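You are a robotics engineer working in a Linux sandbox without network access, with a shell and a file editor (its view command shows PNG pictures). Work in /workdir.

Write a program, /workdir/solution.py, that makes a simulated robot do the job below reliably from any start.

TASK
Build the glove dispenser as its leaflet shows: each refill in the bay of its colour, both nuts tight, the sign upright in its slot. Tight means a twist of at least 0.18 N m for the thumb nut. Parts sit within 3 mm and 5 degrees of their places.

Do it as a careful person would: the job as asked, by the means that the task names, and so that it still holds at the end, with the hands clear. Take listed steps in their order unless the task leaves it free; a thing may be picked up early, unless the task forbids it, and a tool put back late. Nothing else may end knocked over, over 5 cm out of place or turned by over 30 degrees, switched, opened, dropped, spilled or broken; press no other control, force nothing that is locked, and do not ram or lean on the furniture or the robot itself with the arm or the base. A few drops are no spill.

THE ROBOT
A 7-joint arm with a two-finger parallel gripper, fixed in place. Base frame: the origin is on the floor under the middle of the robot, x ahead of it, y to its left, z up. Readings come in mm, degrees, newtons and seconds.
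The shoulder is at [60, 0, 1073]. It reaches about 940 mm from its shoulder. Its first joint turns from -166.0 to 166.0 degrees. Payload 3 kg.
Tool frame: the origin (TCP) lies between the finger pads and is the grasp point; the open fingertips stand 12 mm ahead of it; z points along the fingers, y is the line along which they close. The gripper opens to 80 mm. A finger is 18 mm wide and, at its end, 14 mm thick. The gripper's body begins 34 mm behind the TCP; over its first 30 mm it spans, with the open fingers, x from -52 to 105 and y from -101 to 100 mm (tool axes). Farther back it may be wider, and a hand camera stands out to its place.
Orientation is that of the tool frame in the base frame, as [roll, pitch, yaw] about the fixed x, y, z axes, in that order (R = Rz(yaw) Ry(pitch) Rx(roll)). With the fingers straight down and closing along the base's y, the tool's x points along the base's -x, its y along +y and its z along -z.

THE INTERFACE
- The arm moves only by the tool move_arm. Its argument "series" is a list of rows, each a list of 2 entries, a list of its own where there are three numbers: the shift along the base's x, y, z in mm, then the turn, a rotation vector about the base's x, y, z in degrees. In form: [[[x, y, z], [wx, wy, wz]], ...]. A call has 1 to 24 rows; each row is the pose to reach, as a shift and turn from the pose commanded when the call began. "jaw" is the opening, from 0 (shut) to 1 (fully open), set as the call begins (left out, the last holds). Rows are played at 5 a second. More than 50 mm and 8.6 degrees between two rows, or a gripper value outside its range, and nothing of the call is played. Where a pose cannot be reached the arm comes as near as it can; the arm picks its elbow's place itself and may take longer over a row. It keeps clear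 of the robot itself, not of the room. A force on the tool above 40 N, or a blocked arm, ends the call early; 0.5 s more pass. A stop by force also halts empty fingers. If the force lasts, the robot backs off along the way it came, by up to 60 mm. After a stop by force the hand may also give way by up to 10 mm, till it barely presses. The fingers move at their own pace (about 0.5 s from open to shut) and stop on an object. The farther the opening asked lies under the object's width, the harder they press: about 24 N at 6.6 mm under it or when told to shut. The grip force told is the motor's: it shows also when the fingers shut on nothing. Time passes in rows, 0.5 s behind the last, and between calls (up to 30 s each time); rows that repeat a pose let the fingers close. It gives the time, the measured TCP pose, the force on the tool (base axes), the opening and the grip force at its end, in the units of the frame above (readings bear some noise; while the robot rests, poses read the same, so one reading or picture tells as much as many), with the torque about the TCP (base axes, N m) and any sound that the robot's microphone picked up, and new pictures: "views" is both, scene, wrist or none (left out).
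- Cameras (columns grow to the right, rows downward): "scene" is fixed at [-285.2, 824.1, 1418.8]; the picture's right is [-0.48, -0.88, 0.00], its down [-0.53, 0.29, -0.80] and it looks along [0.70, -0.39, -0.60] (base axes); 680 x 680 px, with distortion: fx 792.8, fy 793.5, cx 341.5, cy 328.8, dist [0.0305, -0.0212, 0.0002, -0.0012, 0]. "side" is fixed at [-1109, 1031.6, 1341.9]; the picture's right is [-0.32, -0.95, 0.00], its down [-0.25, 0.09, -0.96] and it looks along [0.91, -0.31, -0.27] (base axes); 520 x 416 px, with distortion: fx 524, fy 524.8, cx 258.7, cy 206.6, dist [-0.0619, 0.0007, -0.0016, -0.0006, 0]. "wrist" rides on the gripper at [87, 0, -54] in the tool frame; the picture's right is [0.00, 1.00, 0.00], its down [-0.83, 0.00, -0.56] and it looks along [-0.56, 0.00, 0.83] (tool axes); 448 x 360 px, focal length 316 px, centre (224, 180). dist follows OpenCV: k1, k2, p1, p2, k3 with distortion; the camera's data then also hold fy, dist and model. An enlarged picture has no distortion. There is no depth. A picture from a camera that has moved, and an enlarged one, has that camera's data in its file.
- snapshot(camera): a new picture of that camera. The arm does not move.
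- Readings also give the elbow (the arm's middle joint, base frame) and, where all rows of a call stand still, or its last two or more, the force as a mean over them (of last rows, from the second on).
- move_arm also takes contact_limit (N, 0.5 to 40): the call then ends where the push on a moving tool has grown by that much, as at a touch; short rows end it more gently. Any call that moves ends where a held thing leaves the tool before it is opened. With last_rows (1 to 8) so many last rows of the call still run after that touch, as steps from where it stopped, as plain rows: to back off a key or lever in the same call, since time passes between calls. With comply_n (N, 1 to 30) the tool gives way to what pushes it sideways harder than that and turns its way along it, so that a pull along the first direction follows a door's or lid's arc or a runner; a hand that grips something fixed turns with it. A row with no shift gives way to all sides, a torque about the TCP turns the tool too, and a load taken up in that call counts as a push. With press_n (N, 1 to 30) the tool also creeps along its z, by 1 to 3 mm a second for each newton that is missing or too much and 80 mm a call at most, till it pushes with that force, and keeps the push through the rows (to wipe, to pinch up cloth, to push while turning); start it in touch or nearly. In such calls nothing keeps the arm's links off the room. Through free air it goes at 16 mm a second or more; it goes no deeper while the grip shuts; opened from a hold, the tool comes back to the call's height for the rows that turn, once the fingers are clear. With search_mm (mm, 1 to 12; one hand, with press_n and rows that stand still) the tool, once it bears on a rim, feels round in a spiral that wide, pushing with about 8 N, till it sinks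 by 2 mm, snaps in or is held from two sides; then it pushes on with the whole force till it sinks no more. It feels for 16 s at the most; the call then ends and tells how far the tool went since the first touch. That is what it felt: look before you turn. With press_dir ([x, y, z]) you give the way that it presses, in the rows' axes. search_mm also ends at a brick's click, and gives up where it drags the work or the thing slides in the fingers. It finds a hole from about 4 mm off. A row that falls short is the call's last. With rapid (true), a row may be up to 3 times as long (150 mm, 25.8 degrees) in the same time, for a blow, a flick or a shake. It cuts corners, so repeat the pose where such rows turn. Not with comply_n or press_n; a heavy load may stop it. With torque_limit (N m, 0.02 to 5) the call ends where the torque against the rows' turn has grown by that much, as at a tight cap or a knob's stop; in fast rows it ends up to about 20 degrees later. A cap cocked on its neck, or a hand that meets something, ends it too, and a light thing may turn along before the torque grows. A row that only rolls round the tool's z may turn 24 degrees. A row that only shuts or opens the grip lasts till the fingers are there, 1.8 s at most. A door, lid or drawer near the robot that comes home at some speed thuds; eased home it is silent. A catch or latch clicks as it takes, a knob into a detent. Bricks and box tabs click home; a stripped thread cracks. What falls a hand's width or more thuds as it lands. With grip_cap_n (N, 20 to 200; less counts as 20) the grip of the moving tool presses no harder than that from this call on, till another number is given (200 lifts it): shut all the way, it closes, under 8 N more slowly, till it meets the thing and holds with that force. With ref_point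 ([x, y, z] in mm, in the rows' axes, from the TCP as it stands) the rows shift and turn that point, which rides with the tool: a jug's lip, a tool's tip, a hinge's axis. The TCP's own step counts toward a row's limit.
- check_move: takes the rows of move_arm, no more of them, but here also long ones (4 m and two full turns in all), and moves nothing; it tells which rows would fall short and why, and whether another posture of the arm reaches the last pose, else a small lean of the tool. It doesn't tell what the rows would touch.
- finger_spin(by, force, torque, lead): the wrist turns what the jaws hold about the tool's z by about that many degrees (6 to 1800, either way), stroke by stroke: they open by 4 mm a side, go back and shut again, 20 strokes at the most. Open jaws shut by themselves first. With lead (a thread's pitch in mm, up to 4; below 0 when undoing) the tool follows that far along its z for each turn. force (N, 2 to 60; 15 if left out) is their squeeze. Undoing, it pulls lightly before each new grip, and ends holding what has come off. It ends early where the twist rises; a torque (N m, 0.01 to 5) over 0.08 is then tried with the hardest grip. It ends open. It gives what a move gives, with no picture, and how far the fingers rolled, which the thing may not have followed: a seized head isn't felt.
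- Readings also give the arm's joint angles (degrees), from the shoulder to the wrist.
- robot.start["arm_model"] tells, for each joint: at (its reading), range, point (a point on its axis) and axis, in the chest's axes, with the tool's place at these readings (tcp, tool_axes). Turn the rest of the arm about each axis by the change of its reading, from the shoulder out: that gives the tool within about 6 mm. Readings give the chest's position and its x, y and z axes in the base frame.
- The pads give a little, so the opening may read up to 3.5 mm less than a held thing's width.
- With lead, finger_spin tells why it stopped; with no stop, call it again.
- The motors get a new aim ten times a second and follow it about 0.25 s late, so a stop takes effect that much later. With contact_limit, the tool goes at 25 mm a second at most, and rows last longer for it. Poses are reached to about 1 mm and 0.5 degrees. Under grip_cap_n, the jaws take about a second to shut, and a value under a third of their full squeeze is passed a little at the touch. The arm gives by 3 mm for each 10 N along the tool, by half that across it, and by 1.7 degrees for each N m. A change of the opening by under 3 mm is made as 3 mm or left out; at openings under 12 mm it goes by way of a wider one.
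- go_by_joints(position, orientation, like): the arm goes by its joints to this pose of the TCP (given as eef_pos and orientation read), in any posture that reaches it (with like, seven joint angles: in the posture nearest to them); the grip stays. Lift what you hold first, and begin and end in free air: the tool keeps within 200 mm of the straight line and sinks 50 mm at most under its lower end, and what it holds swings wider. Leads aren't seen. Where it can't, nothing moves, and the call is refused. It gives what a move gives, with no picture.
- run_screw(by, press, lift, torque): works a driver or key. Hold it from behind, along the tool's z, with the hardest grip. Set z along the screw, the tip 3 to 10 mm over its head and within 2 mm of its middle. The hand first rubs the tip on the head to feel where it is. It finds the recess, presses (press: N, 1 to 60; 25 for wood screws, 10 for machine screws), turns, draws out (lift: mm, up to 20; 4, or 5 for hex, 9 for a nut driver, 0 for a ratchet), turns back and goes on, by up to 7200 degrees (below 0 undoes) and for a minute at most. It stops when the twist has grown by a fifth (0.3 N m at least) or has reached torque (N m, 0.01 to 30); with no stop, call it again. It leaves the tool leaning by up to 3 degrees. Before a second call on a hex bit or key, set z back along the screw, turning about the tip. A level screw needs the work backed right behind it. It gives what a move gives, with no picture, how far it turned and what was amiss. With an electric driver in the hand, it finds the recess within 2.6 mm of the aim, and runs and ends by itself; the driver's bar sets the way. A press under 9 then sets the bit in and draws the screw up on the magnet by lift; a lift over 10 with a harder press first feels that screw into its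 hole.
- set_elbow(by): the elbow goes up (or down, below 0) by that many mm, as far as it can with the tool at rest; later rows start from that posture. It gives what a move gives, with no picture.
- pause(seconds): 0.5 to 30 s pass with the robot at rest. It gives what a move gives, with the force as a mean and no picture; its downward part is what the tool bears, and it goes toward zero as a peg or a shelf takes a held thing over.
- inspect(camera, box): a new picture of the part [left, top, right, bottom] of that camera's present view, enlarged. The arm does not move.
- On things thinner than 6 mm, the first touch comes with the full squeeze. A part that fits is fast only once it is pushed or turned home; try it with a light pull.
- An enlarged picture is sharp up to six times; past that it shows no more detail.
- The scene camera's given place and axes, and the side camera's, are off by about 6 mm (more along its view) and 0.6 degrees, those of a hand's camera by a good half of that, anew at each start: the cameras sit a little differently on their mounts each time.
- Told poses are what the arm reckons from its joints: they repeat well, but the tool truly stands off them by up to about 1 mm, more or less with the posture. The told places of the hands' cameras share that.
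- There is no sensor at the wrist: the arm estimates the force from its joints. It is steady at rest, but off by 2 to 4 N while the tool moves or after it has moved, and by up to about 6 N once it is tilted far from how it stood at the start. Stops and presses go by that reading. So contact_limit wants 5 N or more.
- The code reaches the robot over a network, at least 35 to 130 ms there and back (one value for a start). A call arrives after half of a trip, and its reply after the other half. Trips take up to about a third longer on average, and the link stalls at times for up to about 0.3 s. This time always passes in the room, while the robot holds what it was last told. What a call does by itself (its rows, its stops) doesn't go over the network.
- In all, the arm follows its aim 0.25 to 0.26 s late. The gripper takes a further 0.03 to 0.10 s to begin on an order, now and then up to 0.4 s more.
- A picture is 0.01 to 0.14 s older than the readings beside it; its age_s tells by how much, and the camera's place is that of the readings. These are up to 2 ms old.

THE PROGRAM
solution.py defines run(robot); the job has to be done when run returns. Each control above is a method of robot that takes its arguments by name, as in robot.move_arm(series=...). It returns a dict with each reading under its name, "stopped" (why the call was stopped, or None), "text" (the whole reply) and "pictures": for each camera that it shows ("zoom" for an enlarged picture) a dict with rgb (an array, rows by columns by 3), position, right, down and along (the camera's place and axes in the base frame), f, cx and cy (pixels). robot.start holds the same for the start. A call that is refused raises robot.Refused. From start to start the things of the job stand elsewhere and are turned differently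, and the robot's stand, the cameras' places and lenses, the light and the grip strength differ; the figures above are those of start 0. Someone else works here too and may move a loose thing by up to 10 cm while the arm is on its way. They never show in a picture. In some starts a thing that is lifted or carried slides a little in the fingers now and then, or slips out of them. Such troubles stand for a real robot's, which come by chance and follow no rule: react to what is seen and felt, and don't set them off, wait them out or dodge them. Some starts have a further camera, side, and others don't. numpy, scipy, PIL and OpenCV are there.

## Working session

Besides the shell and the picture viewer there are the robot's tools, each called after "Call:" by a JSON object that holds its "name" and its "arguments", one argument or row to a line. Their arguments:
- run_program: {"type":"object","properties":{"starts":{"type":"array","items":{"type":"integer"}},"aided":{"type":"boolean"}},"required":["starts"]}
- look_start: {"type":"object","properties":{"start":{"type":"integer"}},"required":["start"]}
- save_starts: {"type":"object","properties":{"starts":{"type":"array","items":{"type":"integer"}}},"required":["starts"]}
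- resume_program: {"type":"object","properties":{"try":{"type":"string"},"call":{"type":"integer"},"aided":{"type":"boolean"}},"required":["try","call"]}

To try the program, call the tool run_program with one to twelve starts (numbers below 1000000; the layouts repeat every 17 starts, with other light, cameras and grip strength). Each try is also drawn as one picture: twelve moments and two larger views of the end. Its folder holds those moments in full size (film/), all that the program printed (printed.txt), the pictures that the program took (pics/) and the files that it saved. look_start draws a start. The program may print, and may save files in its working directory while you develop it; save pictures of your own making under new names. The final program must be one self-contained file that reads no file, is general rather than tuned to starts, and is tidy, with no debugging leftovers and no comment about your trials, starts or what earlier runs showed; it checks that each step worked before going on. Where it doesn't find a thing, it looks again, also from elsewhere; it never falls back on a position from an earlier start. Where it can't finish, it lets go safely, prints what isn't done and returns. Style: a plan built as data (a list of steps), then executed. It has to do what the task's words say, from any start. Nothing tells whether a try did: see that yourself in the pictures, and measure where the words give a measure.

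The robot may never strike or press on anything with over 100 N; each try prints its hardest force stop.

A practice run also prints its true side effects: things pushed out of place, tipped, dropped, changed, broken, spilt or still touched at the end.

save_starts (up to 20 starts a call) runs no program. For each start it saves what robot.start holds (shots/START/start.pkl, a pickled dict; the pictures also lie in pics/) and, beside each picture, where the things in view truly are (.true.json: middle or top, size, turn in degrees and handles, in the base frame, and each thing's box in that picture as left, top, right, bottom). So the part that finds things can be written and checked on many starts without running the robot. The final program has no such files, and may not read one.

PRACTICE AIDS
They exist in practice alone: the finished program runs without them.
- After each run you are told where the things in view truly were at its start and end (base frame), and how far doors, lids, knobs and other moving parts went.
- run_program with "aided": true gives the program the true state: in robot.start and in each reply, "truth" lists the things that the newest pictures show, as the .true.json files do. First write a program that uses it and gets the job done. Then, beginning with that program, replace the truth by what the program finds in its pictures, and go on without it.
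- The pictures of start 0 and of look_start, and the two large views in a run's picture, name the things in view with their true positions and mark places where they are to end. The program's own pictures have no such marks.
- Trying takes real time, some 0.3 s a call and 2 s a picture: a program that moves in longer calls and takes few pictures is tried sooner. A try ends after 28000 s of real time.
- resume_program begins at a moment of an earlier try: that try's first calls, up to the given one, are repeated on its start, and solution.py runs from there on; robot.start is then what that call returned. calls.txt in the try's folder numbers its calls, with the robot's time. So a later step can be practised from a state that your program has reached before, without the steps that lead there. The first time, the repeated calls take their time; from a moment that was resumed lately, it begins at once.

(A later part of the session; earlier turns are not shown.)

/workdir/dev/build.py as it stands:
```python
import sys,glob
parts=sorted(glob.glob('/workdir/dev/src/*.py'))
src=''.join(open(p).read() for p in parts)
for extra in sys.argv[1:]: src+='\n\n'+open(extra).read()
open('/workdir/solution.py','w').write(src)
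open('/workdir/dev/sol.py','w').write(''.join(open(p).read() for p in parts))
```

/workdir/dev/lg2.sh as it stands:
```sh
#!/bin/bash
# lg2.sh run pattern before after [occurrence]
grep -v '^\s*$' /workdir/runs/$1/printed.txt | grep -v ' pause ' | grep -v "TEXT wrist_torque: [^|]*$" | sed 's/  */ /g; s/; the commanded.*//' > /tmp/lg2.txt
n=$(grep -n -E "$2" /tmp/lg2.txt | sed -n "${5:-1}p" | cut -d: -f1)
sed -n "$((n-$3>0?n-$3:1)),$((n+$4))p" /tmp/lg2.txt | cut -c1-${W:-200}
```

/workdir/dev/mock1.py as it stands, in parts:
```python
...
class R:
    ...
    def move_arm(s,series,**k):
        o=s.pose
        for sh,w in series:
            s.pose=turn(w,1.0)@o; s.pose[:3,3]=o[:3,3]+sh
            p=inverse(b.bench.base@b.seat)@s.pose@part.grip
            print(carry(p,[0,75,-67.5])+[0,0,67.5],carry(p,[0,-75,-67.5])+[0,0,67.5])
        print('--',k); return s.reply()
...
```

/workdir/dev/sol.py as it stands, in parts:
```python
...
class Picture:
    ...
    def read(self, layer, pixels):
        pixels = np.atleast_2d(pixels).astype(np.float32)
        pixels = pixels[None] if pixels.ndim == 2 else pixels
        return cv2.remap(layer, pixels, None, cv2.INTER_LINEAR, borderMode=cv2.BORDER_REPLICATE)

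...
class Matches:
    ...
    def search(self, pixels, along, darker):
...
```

Call:
{"name": "resume_program", "arguments": {
  "try": "runs/055_start184",
  "call": 197
}}

```text
start 184: the program ran to its end; ended at 302 s after 35 calls; force stops 1, the hardest at 40 N; side effects: disp blue is still touched; picture: runs/056_start184/film.png
truly, at the start (base frame, mm): dispenser base middle [421.0, 531.0, 774.0], turned -39.0 degrees; side cheek middle [127.0, 660.0, 760.0], turned -45.0 degrees; side cheek middle [183.0, 604.0, 760.0], turned -45.0 degrees; blue glove refill middle [219.0, 789.0, 760.0], turned -45.0 degrees; green glove refill middle [265.0, 742.0, 760.0], turned -45.0 degrees; orange glove refill middle [312.0, 695.0, 760.0], turned -45.0 degrees; keeper bar middle [571.0, 348.0, 729.0], turned 52.0 degrees; gloves sign middle [684.0, 342.0, 791.0], turned 52.0 degrees; thumb nut middle [603.0, 247.0, 731.0], turned -38.0 degrees; thumb nut middle [567.0, 199.0, 731.0], turned -38.0 degrees
truly, at the end (base frame, mm): dispenser base middle [421.0, 531.0, 774.0], turned -39.0 degrees; side cheek middle [336.0, 600.0, 768.0], turned 141.0 degrees; side cheek middle [506.0, 463.0, 768.0], turned 141.0 degrees; blue glove refill middle [374.0, 570.0, 768.0], turned -39.0 degrees; green glove refill middle [265.0, 742.0, 760.0], turned -45.0 degrees; orange glove refill middle [312.0, 695.0, 760.0], turned -45.0 degrees; keeper bar middle [571.0, 348.0, 729.0], turned 52.0 degrees; gloves sign middle [684.0, 342.0, 791.0], turned 52.0 degrees; thumb nut middle [603.0, 247.0, 731.0], turned -38.0 degrees; thumb nut middle [567.0, 199.0, 731.0], turned -38.0 degrees; refill tray middle [210.0, 687.0, 725.0], turned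 -45.0 degrees; dispenser fittings tray middle [609.0, 319.0, 729.0], turned -38.0 degrees; glove dispenser leaflet middle [786.0, 592.0, 853.0], turned -45.0 degrees; desk organiser middle [582.0, 925.0, 776.0], turned -45.0 degrees; packet of large gloves middle [190.0, 956.0, 723.0], its own corners [[175.0, 811.0, 721.0], [253.0, 897.0, 720.0], [129.0, 1020.0, 720.0], [46.0, 942.0, 726.0]], 75% lying open
truly, parts that move: upper organiser drawer slides from 0 (shut) to 145 (open) mm: 0 at the start, 0 to 0 on the way, 0 at the end; lower organiser drawer slides from 0 (shut) to 145 (open) mm: 0 at the start, 0 to 0 on the way, 0 at the end
9.7, 800.7] 
ask 44.0 -> t 269.4 gap 43.9 grip 0.2 F [1.8, 2.8, -0.9] pos [364.9, 559.7, 800.7] 
ask 0.0 -> t 270.6 gap 39.4 grip 39.0 F [1.7, 3.0, -0.6] pos [365.0, 559.7, 800.7] 
-- [38.4, 41.5, 44.6]
ask 38.4 -> t 271.6 gap 39.8 grip 20.4 F [1.7, 2.7, -0.6] pos [364.9, 559.7, 800.7] 
ask 41.5 -> t 273.1 gap 41.8 grip 0.0 F [1.6, 2.9, -0.8] pos [365.0, 559.7, 800.7] 
ask 44.6 -> t 274.1 gap 44.5 grip 0.1 F [1.7, 2.9, -0.7] pos [365.0, 559.7, 800.7] 
ask 0.0 -> t 275.3 gap 39.4 grip 39.0 F [1.5, 2.5, -0.8] pos [365.0, 559.7, 800.7] 
-- [38.4, 41.5, 44.6]
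ask 38.4 -> t 276.3 gap 39.8 grip 20.8 F [1.7, 2.7, -0.8] pos [365.0, 559.7, 800.7] 
ask 41.5 -> t 277.9 gap 41.8 grip 0.1 F [1.7, 2.9, -0.8] pos [365.0, 559.7, 800.7] 
ask 44.6 -> t 278.9 gap 44.5 grip 0.1 F [1.6, 2.8, -0.6] pos [365.0, 559.7, 800.7] 
ask 0.0 -> t 280.1 gap 39.4 grip 39.0 F [1.6, 2.7, -0.7] pos [365.0, 559.7, 800.7] 
-- [38.4, 41.5, 44.6]
ask 38.4 -> t 281.1 gap 39.8 grip 20.4 F [1.7, 2.8, -0.8] pos [365.0, 559.7, 800.7] 
ask 41.5 -> t 282.7 gap 41.8 grip 0.1 F [1.5, 2.8, -0.8] pos [365.0, 559.7, 800.7] 
ask 44.6 -> t 283.7 gap 44.5 grip 0.0 F [1.6, 2.8, -0.7] pos [365.0, 559.7, 800.7] 
ask 0.0 -> t 284.9 gap 39.4 grip 38.8 F [1.7, 3.0, -0.8] pos [365.0, 559.9, 800.5] 
-- [38.4, 42.5]
ask 38.4 -> t 285.9 gap 39.8 grip 20.4 F [1.6, 2.6, -0.7] pos [365.0, 560.0, 800.5] 
ask 42.5 -> t 286.9 gap 42.8 grip 0.1 F [1.6, 2.8, -0.7] pos [364.9, 560.0, 800.5] 
ask 0.0 -> t 288.2 gap 39.4 grip 38.7 F [1.7, 2.8, -0.6] pos [364.9, 560.0, 800.4] 
-- [38.4, 42.5]
ask 38.4 -> t 289.2 gap 39.8 grip 21.2 F [1.6, 2.6, -0.7] pos [364.9, 560.0, 800.4] 
ask 42.5 -> t 290.4 gap 42.8 grip 0.0 F [1.6, 2.7, -0.7] pos [364.9, 560.0, 800.5] 
ask 0.0 -> t 291.6 gap 39.4 grip 39.2 F [1.6, 2.6, -0.6] pos [364.9, 559.9, 800.4] 
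-- [44]
ask 44.0 -> t 292.6 gap 43.5 grip 0.0 F [1.6, 2.7, -0.7] pos [364.9, 560.0, 800.4] 
ask 0.0 -> t 293.8 gap 39.4 grip 39.0 F [1.6, 2.7, -0.6] pos [364.9, 560.0, 800.4] 
-- [44]
ask 44.0 -> t 295.4 gap 43.5 grip 0.0 F [1.5, 2.7, -0.6] pos [364.9, 560.0, 800.4] 
ask 0.0 -> t 296.6 gap 39.4 grip 39.1 F [1.4, 2.4, -0.6] pos [364.9, 560.0, 800.4] 
-- [42]
ask 42.0 -> t 298.1 gap 42.5 grip 0.1 F [1.4, 2.7, -0.6] pos [364.9, 560.0, 800.5] 
ask 0.0 -> t 299.4 gap 39.4 grip 38.9 F [1.6, 2.6, -0.6] pos [364.9, 560.0, 800.4] 
-- [42]
ask 42.0 -> t 300.9 gap 42.5 grip 0.0 F [1.6, 2.7, -0.6] pos [364.9, 560.1, 800.5] 
ask 0.0 -> t 302.1 gap 39.4 grip 38.9 F [1.3, 2.5, -0.6] pos [364.9, 560.1, 800.4]
```

```bash
cd /workdir && python dev/build.py && cat > /tmp/rel.py <<'E'
import re,glob,numpy as np,collections
out=[]
for d in sorted(glob.glob('/workdir/runs/0[45]*_start*')):
    if int(d.split('/')[-1][:3])<44: continue
    try: L=open(d+'/printed.txt').read().splitlines()
    except: continue
    cur=None
    for i,l in enumerate(L):
        if l.startswith('> fit '): cur=l[6:]
        if l.startswith('> let_go') and cur and 'refill' in cur:
            off=[x for x in L[max(0,i-3):i] if x.startswith(' OFF')]
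            js=[x for x in L[i+1:i+8] if "'jaw'" in x][:2]
            if len(js)<2 or not off: continue
            g=[re.search(r' g([\d.]+)/([\d.]+)',x).groups() for x in js]
            out.append((d.split('/')[-1],cur,off[-1].strip(),g,'passed its limit' in js[1]))
print(len(out),sum(o[-1] for o in out))
for o in out:
    if o[-1] or float(o[3][1][0])>45: print(o)
print(collections.Counter((round(float(o[3][0][1])/5)*5) for o in out))
E
python /tmp/rel.py
```

```text
248 4
('046_start115', 'green refill', 'OFF [ 0.51 -1.28 -0.28 -0.45 -0.08  0.28]', [('39.7', '16.9'), ('48.9', '0.0')], True)
('051_start152', 'orange refill', 'OFF [-0.58 -0.5  -0.15 -0.45 -0.07  0.11]', [('39.8', '17.3'), ('49.8', '0.1')], True)
('052_start166', 'blue refill', 'OFF [ 0.9  -1.33 -0.1  -0.51 -0.08  0.14]', [('39.7', '19.2'), ('47.8', '0.0')], True)
('055_start184', 'blue refill', 'OFF [ 0.85 -1.23  0.6  -1.22 -0.06 -0.11]', [('39.8', '20.4'), ('48.6', '0.0')], True)
Counter({20: 151, 25: 63, 15: 34})
```

```bash
cd /workdir && head -14 runs/056_start184/printed.txt | cut -c1-200; for r in 046_start115 051_start152; do W=240 dev/lg2.sh $r "passed its limit" 5 3 | sed 's/ q\[[^]]*\]//'; done
```

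```text
start 39.4 39.1
-- [38.4, 44]
ask 38.4 -> t 261.7 gap 39.8 grip 20.9 F [1.4, 2.5, 0.0] pos [364.8, 559.5, 800.2] 
ask 44.0 -> t 262.5 gap 48.6 grip 0.1 F [1.8, 2.9, -0.3] pos [365.0, 559.5, 800.3] stopped in row 2: the force on the tool passed its limit at 40 N (the readings are from
ask 0.0 -> t 263.7 gap 39.4 grip 39.3 F [1.7, 3.3, -0.3] pos [364.9, 559.5, 800.3] 
-- [38.4, 44]
ask 38.4 -> t 264.7 gap 39.8 grip 20.4 F [1.7, 2.7, -0.3] pos [364.8, 559.5, 800.2] 
ask 44.0 -> t 265.9 gap 43.9 grip 0.0 F [1.7, 2.9, -0.7] pos [365.0, 559.6, 800.7] 
ask 0.0 -> t 267.1 gap 39.4 grip 39.3 F [1.6, 2.4, -0.1] pos [365.0, 559.7, 800.7] 
-- [38.4, 44]
ask 38.4 -> t 268.2 gap 39.8 grip 20.3 F [1.9, 2.7, -0.7] pos [364.9, 559.7, 800.7] 
ask 44.0 -> t 269.4 gap 43.9 grip 0.2 F [1.8, 2.8, -0.9] pos [364.9, 559.7, 800.7] 
ask 0.0 -> t 270.6 gap 39.4 grip 39.0 F [1.7, 3.0, -0.6] pos [365.0, 559.7, 800.7] 
-- [38.4, 41.5, 44.6]
 FIT40 see_load x1 sup 0.99 col 1.00 seen 0.70 moved [-0.14 -0.57 -0.04 -0.07 0.03 0.17] at [443.58 469.14 767.4 ] yaw 130.92 pics [244]
 OFF [ 0.51 -1.28 -0.28 -0.45 -0.08 0.28]
> let_go
 #245 t308 move_a 2 [[0.0, 0.0, 1.2], [0.0, 0.0, 0.0]] -> [442.7, 470.5, 800.2] F[-0.8, 0.1, 2.8] g39.7/26.7 
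 #246 t309 move_a 2 [[0.0, 0.0, 0.0], [0.0, 0.0, 0.0]] {'jaw': 0.48} -> [442.1, 470.2, 800.1] F[0.8, 1.5, 2.3] g39.7/16.9 
 #247 t310 move_a 2 [[0.0, 0.0, 0.0], [0.0, 0.0, 0.0]] {'jaw': 0.55} -> [442.0, 469.7, 799.4] F[-0.8, 0.3, 0.5] g48.9/0.0 stopped in row 1: the force on the tool passed its limit at 40 N (the readings are fro
 TEXT mean force: [-0.88, -1.69, 7.85] | wrist_torque: [-0.14, -0.18, -0.1] | stops so far: 1, the hardest at 40 N | stopped in row 1: the force on the tool passed its limit at 40 N (the readings are from after the stop)
 #248 t311 move_a 2 [[0.0, 0.0, 0.0], [0.0, 0.0, 0.0]] {'jaw': 0.55} -> [441.9, 469.9, 799.4] F[-0.6, 0.6, 0.9] g44.0/0.1 
 #249 t312 move_a 5 [[0.0, 0.0, 40.0], [0.0, 0.0, 0.0]] -> [442.2, 469.8, 839.5] F[-0.2, 0.2, 0.0] g44.0/0.0 
 #291 t402 move_a 6 [[-0.0, -0.0, -8.2], [0.0, 0.0, 0.0]] {'contact_limit': 10} -> [593.4, 331.1, 799.3] F[0.0, -1.7, 3.0] g39.7/28.9 
 FIT50 see_load x1 sup 1.00 col 0.92 seen 0.57 moved [-0.26 -0. 0.6 -0.22 -0.02 0.03] at [594.9 329.68 767.6 ] yaw 132.80 pics [296]
 OFF [-0.58 -0.5 -0.15 -0.45 -0.07 0.11]
> let_go
 #297 t408 move_a 2 [[0.0, 0.0, 0.0], [0.0, 0.0, 0.0]] {'jaw': 0.48} -> [593.0, 330.1, 799.0] F[2.0, -0.6, 4.4] g39.8/17.3 
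 #298 t410 move_a 2 [[0.0, 0.0, 0.0], [0.0, 0.0, 0.0]] {'jaw': 0.55} -> [592.8, 330.4, 799.4] F[-0.1, -0.9, -0.5] g49.8/0.1 stopped in row 2: the force on the tool passed its limit at 40 N (the readings are fr
 TEXT mean force: [-0.68, -1.08, 2.23] | wrist_torque: [0.12, -0.15, 0.01] | stops so far: 1, the hardest at 40 N | stopped in row 2: the force on the tool passed its limit at 40 N (the readings are from after the stop)
 #299 t411 move_a 2 [[0.0, 0.0, 0.0], [0.0, 0.0, 0.0]] {'jaw': 0.55} -> [592.7, 330.2, 798.9] F[-0.4, -0.4, 0.0] g43.8/0.1 
 #300 t413 move_a 7 [[0.0, 0.0, 50.0], [0.0, 0.0, 0.0]] -> [592.2, 330.0, 849.2] F[0.7, -1.7, -1.6] g43.8/0.0 
```

```bash
cd /workdir && cat > /tmp/mk.py <<'E'
import sys
open('/workdir/solution.py','w').write('''import numpy as np
def run(robot):
    Z=[[[0,0,0],[0,0,0]]]
    for g in %s:
        if g=="p": r=robot.pause(seconds=1)
        elif isinstance(g,tuple): r=robot.move_arm(series=[[list(g),[0,0,0]]]*2)
        else: r=robot.move_arm(series=Z*2,jaw=g/80)
        print(f"ask {g} -> t {r['time_s']:.1f} gap {r['finger_gap']} grip {r['finger_force']} F {r['contact_force']} T {r['wrist_torque']} pos {r['eef_pos']} {r['stopped'] or ''}"[:190])
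''' % sys.argv[1])
E
python /tmp/mk.py "[38.4,41.5,44.6]"
```

```text
(no output)
```

Call:
{"name": "resume_program", "arguments": {
  "try": "runs/055_start184",
  "call": 197
}}

```text
start 184: the program ran to its end; ended at 264 s after 3 calls; force stops 1, the hardest at 40 N; side effects: none; picture: runs/057_start184/film.png
truly, at the start (base frame, mm): dispenser base middle [421.0, 531.0, 774.0], turned -39.0 degrees; side cheek middle [127.0, 660.0, 760.0], turned -45.0 degrees; side cheek middle [183.0, 604.0, 760.0], turned -45.0 degrees; blue glove refill middle [219.0, 789.0, 760.0], turned -45.0 degrees; green glove refill middle [265.0, 742.0, 760.0], turned -45.0 degrees; orange glove refill middle [312.0, 695.0, 760.0], turned -45.0 degrees; keeper bar middle [571.0, 348.0, 729.0], turned 52.0 degrees; gloves sign middle [684.0, 342.0, 791.0], turned 52.0 degrees; thumb nut middle [603.0, 247.0, 731.0], turned -38.0 degrees; thumb nut middle [567.0, 199.0, 731.0], turned -38.0 degrees
truly, at the end (base frame, mm): dispenser base middle [421.0, 531.0, 774.0], turned -39.0 degrees; side cheek middle [336.0, 600.0, 768.0], turned 141.0 degrees; side cheek middle [506.0, 463.0, 768.0], turned 141.0 degrees; blue glove refill middle [374.0, 570.0, 768.0], turned -39.0 degrees; green glove refill middle [265.0, 742.0, 760.0], turned -45.0 degrees; orange glove refill middle [312.0, 695.0, 760.0], turned -45.0 degrees; keeper bar middle [571.0, 348.0, 729.0], turned 52.0 degrees; gloves sign middle [684.0, 342.0, 791.0], turned 52.0 degrees; thumb nut middle [603.0, 247.0, 731.0], turned -38.0 degrees; thumb nut middle [567.0, 199.0, 731.0], turned -38.0 degrees; refill tray middle [210.0, 687.0, 725.0], turned -45.0 degrees; dispenser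 fittings tray middle [609.0, 319.0, 729.0], turned -38.0 degrees; glove dispenser leaflet middle [786.0, 592.0, 853.0], turned -45.0 degrees; packet of large gloves middle [190.0, 956.0, 723.0], its own corners [[175.0, 811.0, 721.0], [253.0, 897.0, 720.0], [129.0, 1020.0, 720.0], [46.0, 942.0, 726.0]], 75% lying open; desk organiser middle [582.0, 925.0, 776.0], turned -45.0 degrees
ask 38.4 -> t 261.7 gap 39.8 grip 20.1 F [1.4, 2.5, 0.1] T [-0.37, 0.13, 0.12] pos [364.8, 559.5, 800.2] 
ask 41.5 -> t 262.5 gap 49.6 grip 0.0 F [2.0, 2.9, -0.4] T [-0.42, 0.16, 0.12] pos [364.8, 559.6, 800.5] stopped in row 2: the force on the tool passed its limit at 40 N (the readings are fr
ask 44.6 -> t 263.5 gap 44.5 grip 0.2 F [2.1, 3.2, -0.5] T [-0.43, 0.17, 0.12] pos [364.8, 559.7, 800.5]
```

```bash
cd /workdir && python /tmp/mk.py "[44]"
```

```text
(no output)
```

Call:
{"name": "resume_program", "arguments": {
  "try": "runs/055_start184",
  "call": 197
}}

```text
start 184: the program ran to its end; ended at 262 s after 1 calls; force stops 0; side effects: none; picture: runs/058_start184/film.png
truly, at the start (base frame, mm): dispenser base middle [421.0, 531.0, 774.0], turned -39.0 degrees; side cheek middle [127.0, 660.0, 760.0], turned -45.0 degrees; side cheek middle [183.0, 604.0, 760.0], turned -45.0 degrees; blue glove refill middle [219.0, 789.0, 760.0], turned -45.0 degrees; green glove refill middle [265.0, 742.0, 760.0], turned -45.0 degrees; orange glove refill middle [312.0, 695.0, 760.0], turned -45.0 degrees; keeper bar middle [571.0, 348.0, 729.0], turned 52.0 degrees; gloves sign middle [684.0, 342.0, 791.0], turned 52.0 degrees; thumb nut middle [603.0, 247.0, 731.0], turned -38.0 degrees; thumb nut middle [567.0, 199.0, 731.0], turned -38.0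 degrees
truly, at the end (base frame, mm): dispenser base middle [421.0, 531.0, 774.0], turned -39.0 degrees; side cheek middle [336.0, 599.0, 768.0], turned 141.0 degrees; side cheek middle [506.0, 463.0, 768.0], turned 141.0 degrees; blue glove refill middle [374.0, 570.0, 768.0], turned -39.0 degrees; green glove refill middle [265.0, 742.0, 760.0], turned -45.0 degrees; orange glove refill middle [312.0, 695.0, 760.0], turned -45.0 degrees; keeper bar middle [571.0, 348.0, 729.0], turned 52.0 degrees; gloves sign middle [684.0, 342.0, 791.0], turned 52.0 degrees; thumb nut middle [603.0, 247.0, 731.0], turned -38.0 degrees; thumb nut middle [567.0, 199.0, 731.0], turned -38.0 degrees; refill tray middle [210.0, 687.0, 725.0], turned -45.0 degrees; dispenser fittings tray middle [609.0, 319.0, 729.0], turned -38.0 degrees; glove dispenser leaflet middle [786.0, 592.0, 853.0], turned -45.0 degrees; packet of large gloves middle [190.0, 956.0, 723.0], its own corners [[175.0, 811.0, 721.0], [253.0, 897.0, 720.0], [129.0, 1020.0, 720.0], [46.0, 942.0, 726.0]], 75% lying open; desk organiser middle [582.0, 925.0, 776.0], turned -45.0 degrees
ask 44 -> t 261.7 gap 43.5 grip 0.1 F [0.4, 2.5, 0.4] T [-0.39, 0.11, -0.03] pos [364.8, 559.6, 800.2]
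```

```bash
cd /workdir && python /tmp/mk.py "[38.4,'p',44]"
```

```text
(no output)
```

Call:
{"name": "resume_program", "arguments": {
  "try": "runs/055_start184",
  "call": 197
}}

```text
start 184: the program ran to its end; ended at 264 s after 3 calls; force stops 0; side effects: none; picture: runs/059_start184/film.png
truly, at the start (base frame, mm): dispenser base middle [421.0, 531.0, 774.0], turned -39.0 degrees; side cheek middle [127.0, 660.0, 760.0], turned -45.0 degrees; side cheek middle [183.0, 604.0, 760.0], turned -45.0 degrees; blue glove refill middle [219.0, 789.0, 760.0], turned -45.0 degrees; green glove refill middle [265.0, 742.0, 760.0], turned -45.0 degrees; orange glove refill middle [312.0, 695.0, 760.0], turned -45.0 degrees; keeper bar middle [571.0, 348.0, 729.0], turned 52.0 degrees; gloves sign middle [684.0, 342.0, 791.0], turned 52.0 degrees; thumb nut middle [603.0, 247.0, 731.0], turned -38.0 degrees; thumb nut middle [567.0, 199.0, 731.0], turned -38.0 degrees
truly, at the end (base frame, mm): dispenser base middle [421.0, 531.0, 774.0], turned -39.0 degrees; side cheek middle [336.0, 599.0, 768.0], turned 141.0 degrees; side cheek middle [506.0, 463.0, 768.0], turned 141.0 degrees; blue glove refill middle [374.0, 570.0, 768.0], turned -39.0 degrees; green glove refill middle [265.0, 742.0, 760.0], turned -45.0 degrees; orange glove refill middle [312.0, 695.0, 760.0], turned -45.0 degrees; keeper bar middle [571.0, 348.0, 729.0], turned 52.0 degrees; gloves sign middle [684.0, 342.0, 791.0], turned 52.0 degrees; thumb nut middle [603.0, 247.0, 731.0], turned -38.0 degrees; thumb nut middle [567.0, 199.0, 731.0], turned -38.0 degrees; refill tray middle [210.0, 687.0, 725.0], turned -45.0 degrees; dispenser fittings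 tray middle [609.0, 319.0, 729.0], turned -38.0 degrees; glove dispenser leaflet middle [786.0, 592.0, 853.0], turned -45.0 degrees; packet of large gloves middle [190.0, 956.0, 723.0], its own corners [[175.0, 811.0, 721.0], [253.0, 897.0, 720.0], [129.0, 1020.0, 720.0], [46.0, 942.0, 726.0]], 75% lying open; desk organiser middle [582.0, 925.0, 776.0], turned -45.0 degrees
ask 38.4 -> t 261.7 gap 39.8 grip 20.1 F [1.4, 2.5, 0.1] T [-0.37, 0.13, 0.12] pos [364.8, 559.5, 800.2] 
ask p -> t 263.3 gap 39.8 grip 20.2 F [1.3, 2.6, 0.0] T [-0.39, 0.11, 0.13] pos [364.8, 559.5, 800.2] 
ask 44 -> t 264.3 gap 43.9 grip 0.2 F [0.9, 1.8, -0.3] T [-0.3, 0.05, 0.02] pos [364.8, 559.6, 800.2]
```

```bash
cd /workdir && python dev/build.py
```

```text
(no output)
```

```bash
cd /workdir && python dev/build.py && cp -r dev/src dev/src_final && cmp solution.py dev/sol.py && python -m py_compile solution.py && wc -l solution.py && echo "long lines: $(awk 'length>120' solution.py | wc -l)" && grep -nE "print\(|open\(|imwrite|pickle|truth|trial|debug|TODO|start [0-9]|runs/" solution.py; grep -n "#" solution.py | grep -v "^[0-9]*:# -----" | cut -c1-170; sed -n '/def tighten/,/does not sit in its place/p' solution.py; md5sum solution.py
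```

```text
2057 solution.py
long lines: 0
2054:            print(f"Could not {step}: {trouble}.")
2055:            print("Not done:", "; ".join(map(str, PLAN[number:])))
2057:    print("The dispenser is built.")
145:FINGER_TIP = 12.0                       # how far the fingertips stand ahead of the TCP
146:PLATE = np.array([120.0, 87.0, 5.0])    # half sizes; the base's origin is the middle of the plate's top
164:        self.posts = []     # upright cylinders (x, y, radius, bottom, top), seen by their outline
165:        self.spots = []     # (point, face normal, colour)
166:        self.solids = []    # (pose, half sizes)
432:RADII = (4, 2.5, 1.5, 0.9, 0.6)     # how far round its edges a shape's image is sought, pass by pass
438:    support: float = 0.0        # share of the visible edges that the pictures bear out
439:    colour: float = 0.0         # share of the visible spots that have the right colour
440:    seen: float = 0.0           # share of the edges facing the camera that are in view
856:THREAD = 6.2    # how far over its seat a nut meets its thread
857:LEAD = 1.0      # how far a nut goes in one turn
864:    depth: float            # how far under its top the TCP takes it
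865:    offsets: tuple          # where along it the TCP may take it, the best place first
866:    entry: float            # how far over its seat it first meets the base
867:    mark: float             # how far from its middle it meets a stud, or the end of its bay or slot
868:    leeway: float = 4       # how much wider than it the fingers open to let it go
869:    leans: tuple = (0,)     # the angles at which it may stand in its seat
870:    pitches: tuple = (0, 7, 14, 20, 26, -8, -16)    # how the hand may be pitched to take it
872:    drilled: bool = True    # whether it goes over studs, and not between walls
955:    pose: np.ndarray = None     # where it is, if that is known
956:    last: np.ndarray = None     # where it was before it was taken or went missing
957:    home: np.ndarray = None     # where it was first seen
958:    grip: np.ndarray = None     # its pose in the tool's frame, while it is held
959:    seat: np.ndarray = None     # its pose on the base, once it is fitted
960:    caught: bool = False        # whether it has failed to go in
989:SURE = 0.7      # the share of a thing's edges that a picture must bear out
990:ROAM = 430      # how far from the base the hand may go for a look
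991:BUMP = 12       # the push, in N, that ends a way down among the things
992:LEDGES = (2, 22, 82)    # heights over the table at which a fallen part may lie: on a tray, on the bays, on other parts
1095:    # the base
1201:    # the parts in their seats
1219:        clear = fit.support > (0.3 if kind is NUT else 0.6)     # a black nut hardly stands out from a dark table
1257:    # the loose parts
1267:        if fit.colour < 0.45:       # from close by, the surroundings can throw the camera's colours off
1288:        if kind is NUT:     # its outline is judged in an enlarged picture, its colour among its surroundings
1292:        if kind is SIGN and best.support > 0.4:     # seen edge-on, it fits nearly as well further along
1370:TOUCH = 10      # the push, in N, that ends a part's way down
1371:TWIST = 0.27    # the twist, in N m, that ends a nut's way down its thread
1373:CARRY = 153     # how far over the plate a part's foot is carried
1374:HOVER = 12      # how far over its entry a part is lined up
1375:UNFIT = 10      # the cost of a pose that the hand cannot take
1380:    tool: np.ndarray = None     # the tool's pose that takes the part
1381:    grip: np.ndarray = None     # the part's pose in the tool's frame
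1382:    gap: float = None           # the opening on the way in
1383:    seat: np.ndarray = None     # the part's place on the base, either way round
1393:        self.seat = None        # the place on the base of the part in hand
1394:        self.gauged = False     # whether it has been felt how low the part in hand hangs
1395:        self.blocked = []       # the tool's poses that it could not come down to
1397:    # taking
1489:    # standing fallen parts up and making room
1643:    # bringing to the seat
1885:    # the nuts
1933:        fast = 0        # a loose nut may roll between the pads, which feels alike, so it has to stand fast in two grips
1948:    # the other steps
2007:    action: str     # a method of Builder
    def tighten(self, place):
        """Spin the nut at the named place down its stud until it takes the full twist."""
        arm, bench = self.arm, self.bench
        home = raised(places(bench.colours)[place][1], -THREAD)
        nut = next(part for part in bench.parts if part.seat is not None and apart(part.seat, home)[0] < 12)
        if apart(arm.pose, nut.pose)[0] > 20:
            self.surround(nut, nut.seat)
        arm.set_jaws(NUT.width + NUT.leeway)
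        fast = 0        # a loose nut may roll between the pads, which feels alike, so it has to stand fast in two grips
        for _ in range(16):
            arm.unwind()
            height = self.follow_nut(nut, home)
            fast = fast + 1 if height < 2 and self.stands_fast() else 0
            if fast == 2:
                break
            if not fast:
                self.run_down(nut, np.clip(height + 1, 0.5, 4))
        else:
            raise Trouble("the thumb nut does not come tight")
        arm.slide(40, 8)
        if not bench.check_seat(nut, home):
            raise Trouble("the thumb nut does not sit in its place")
f7bf96b26704dd739b5295769c3754c2  solution.py
```

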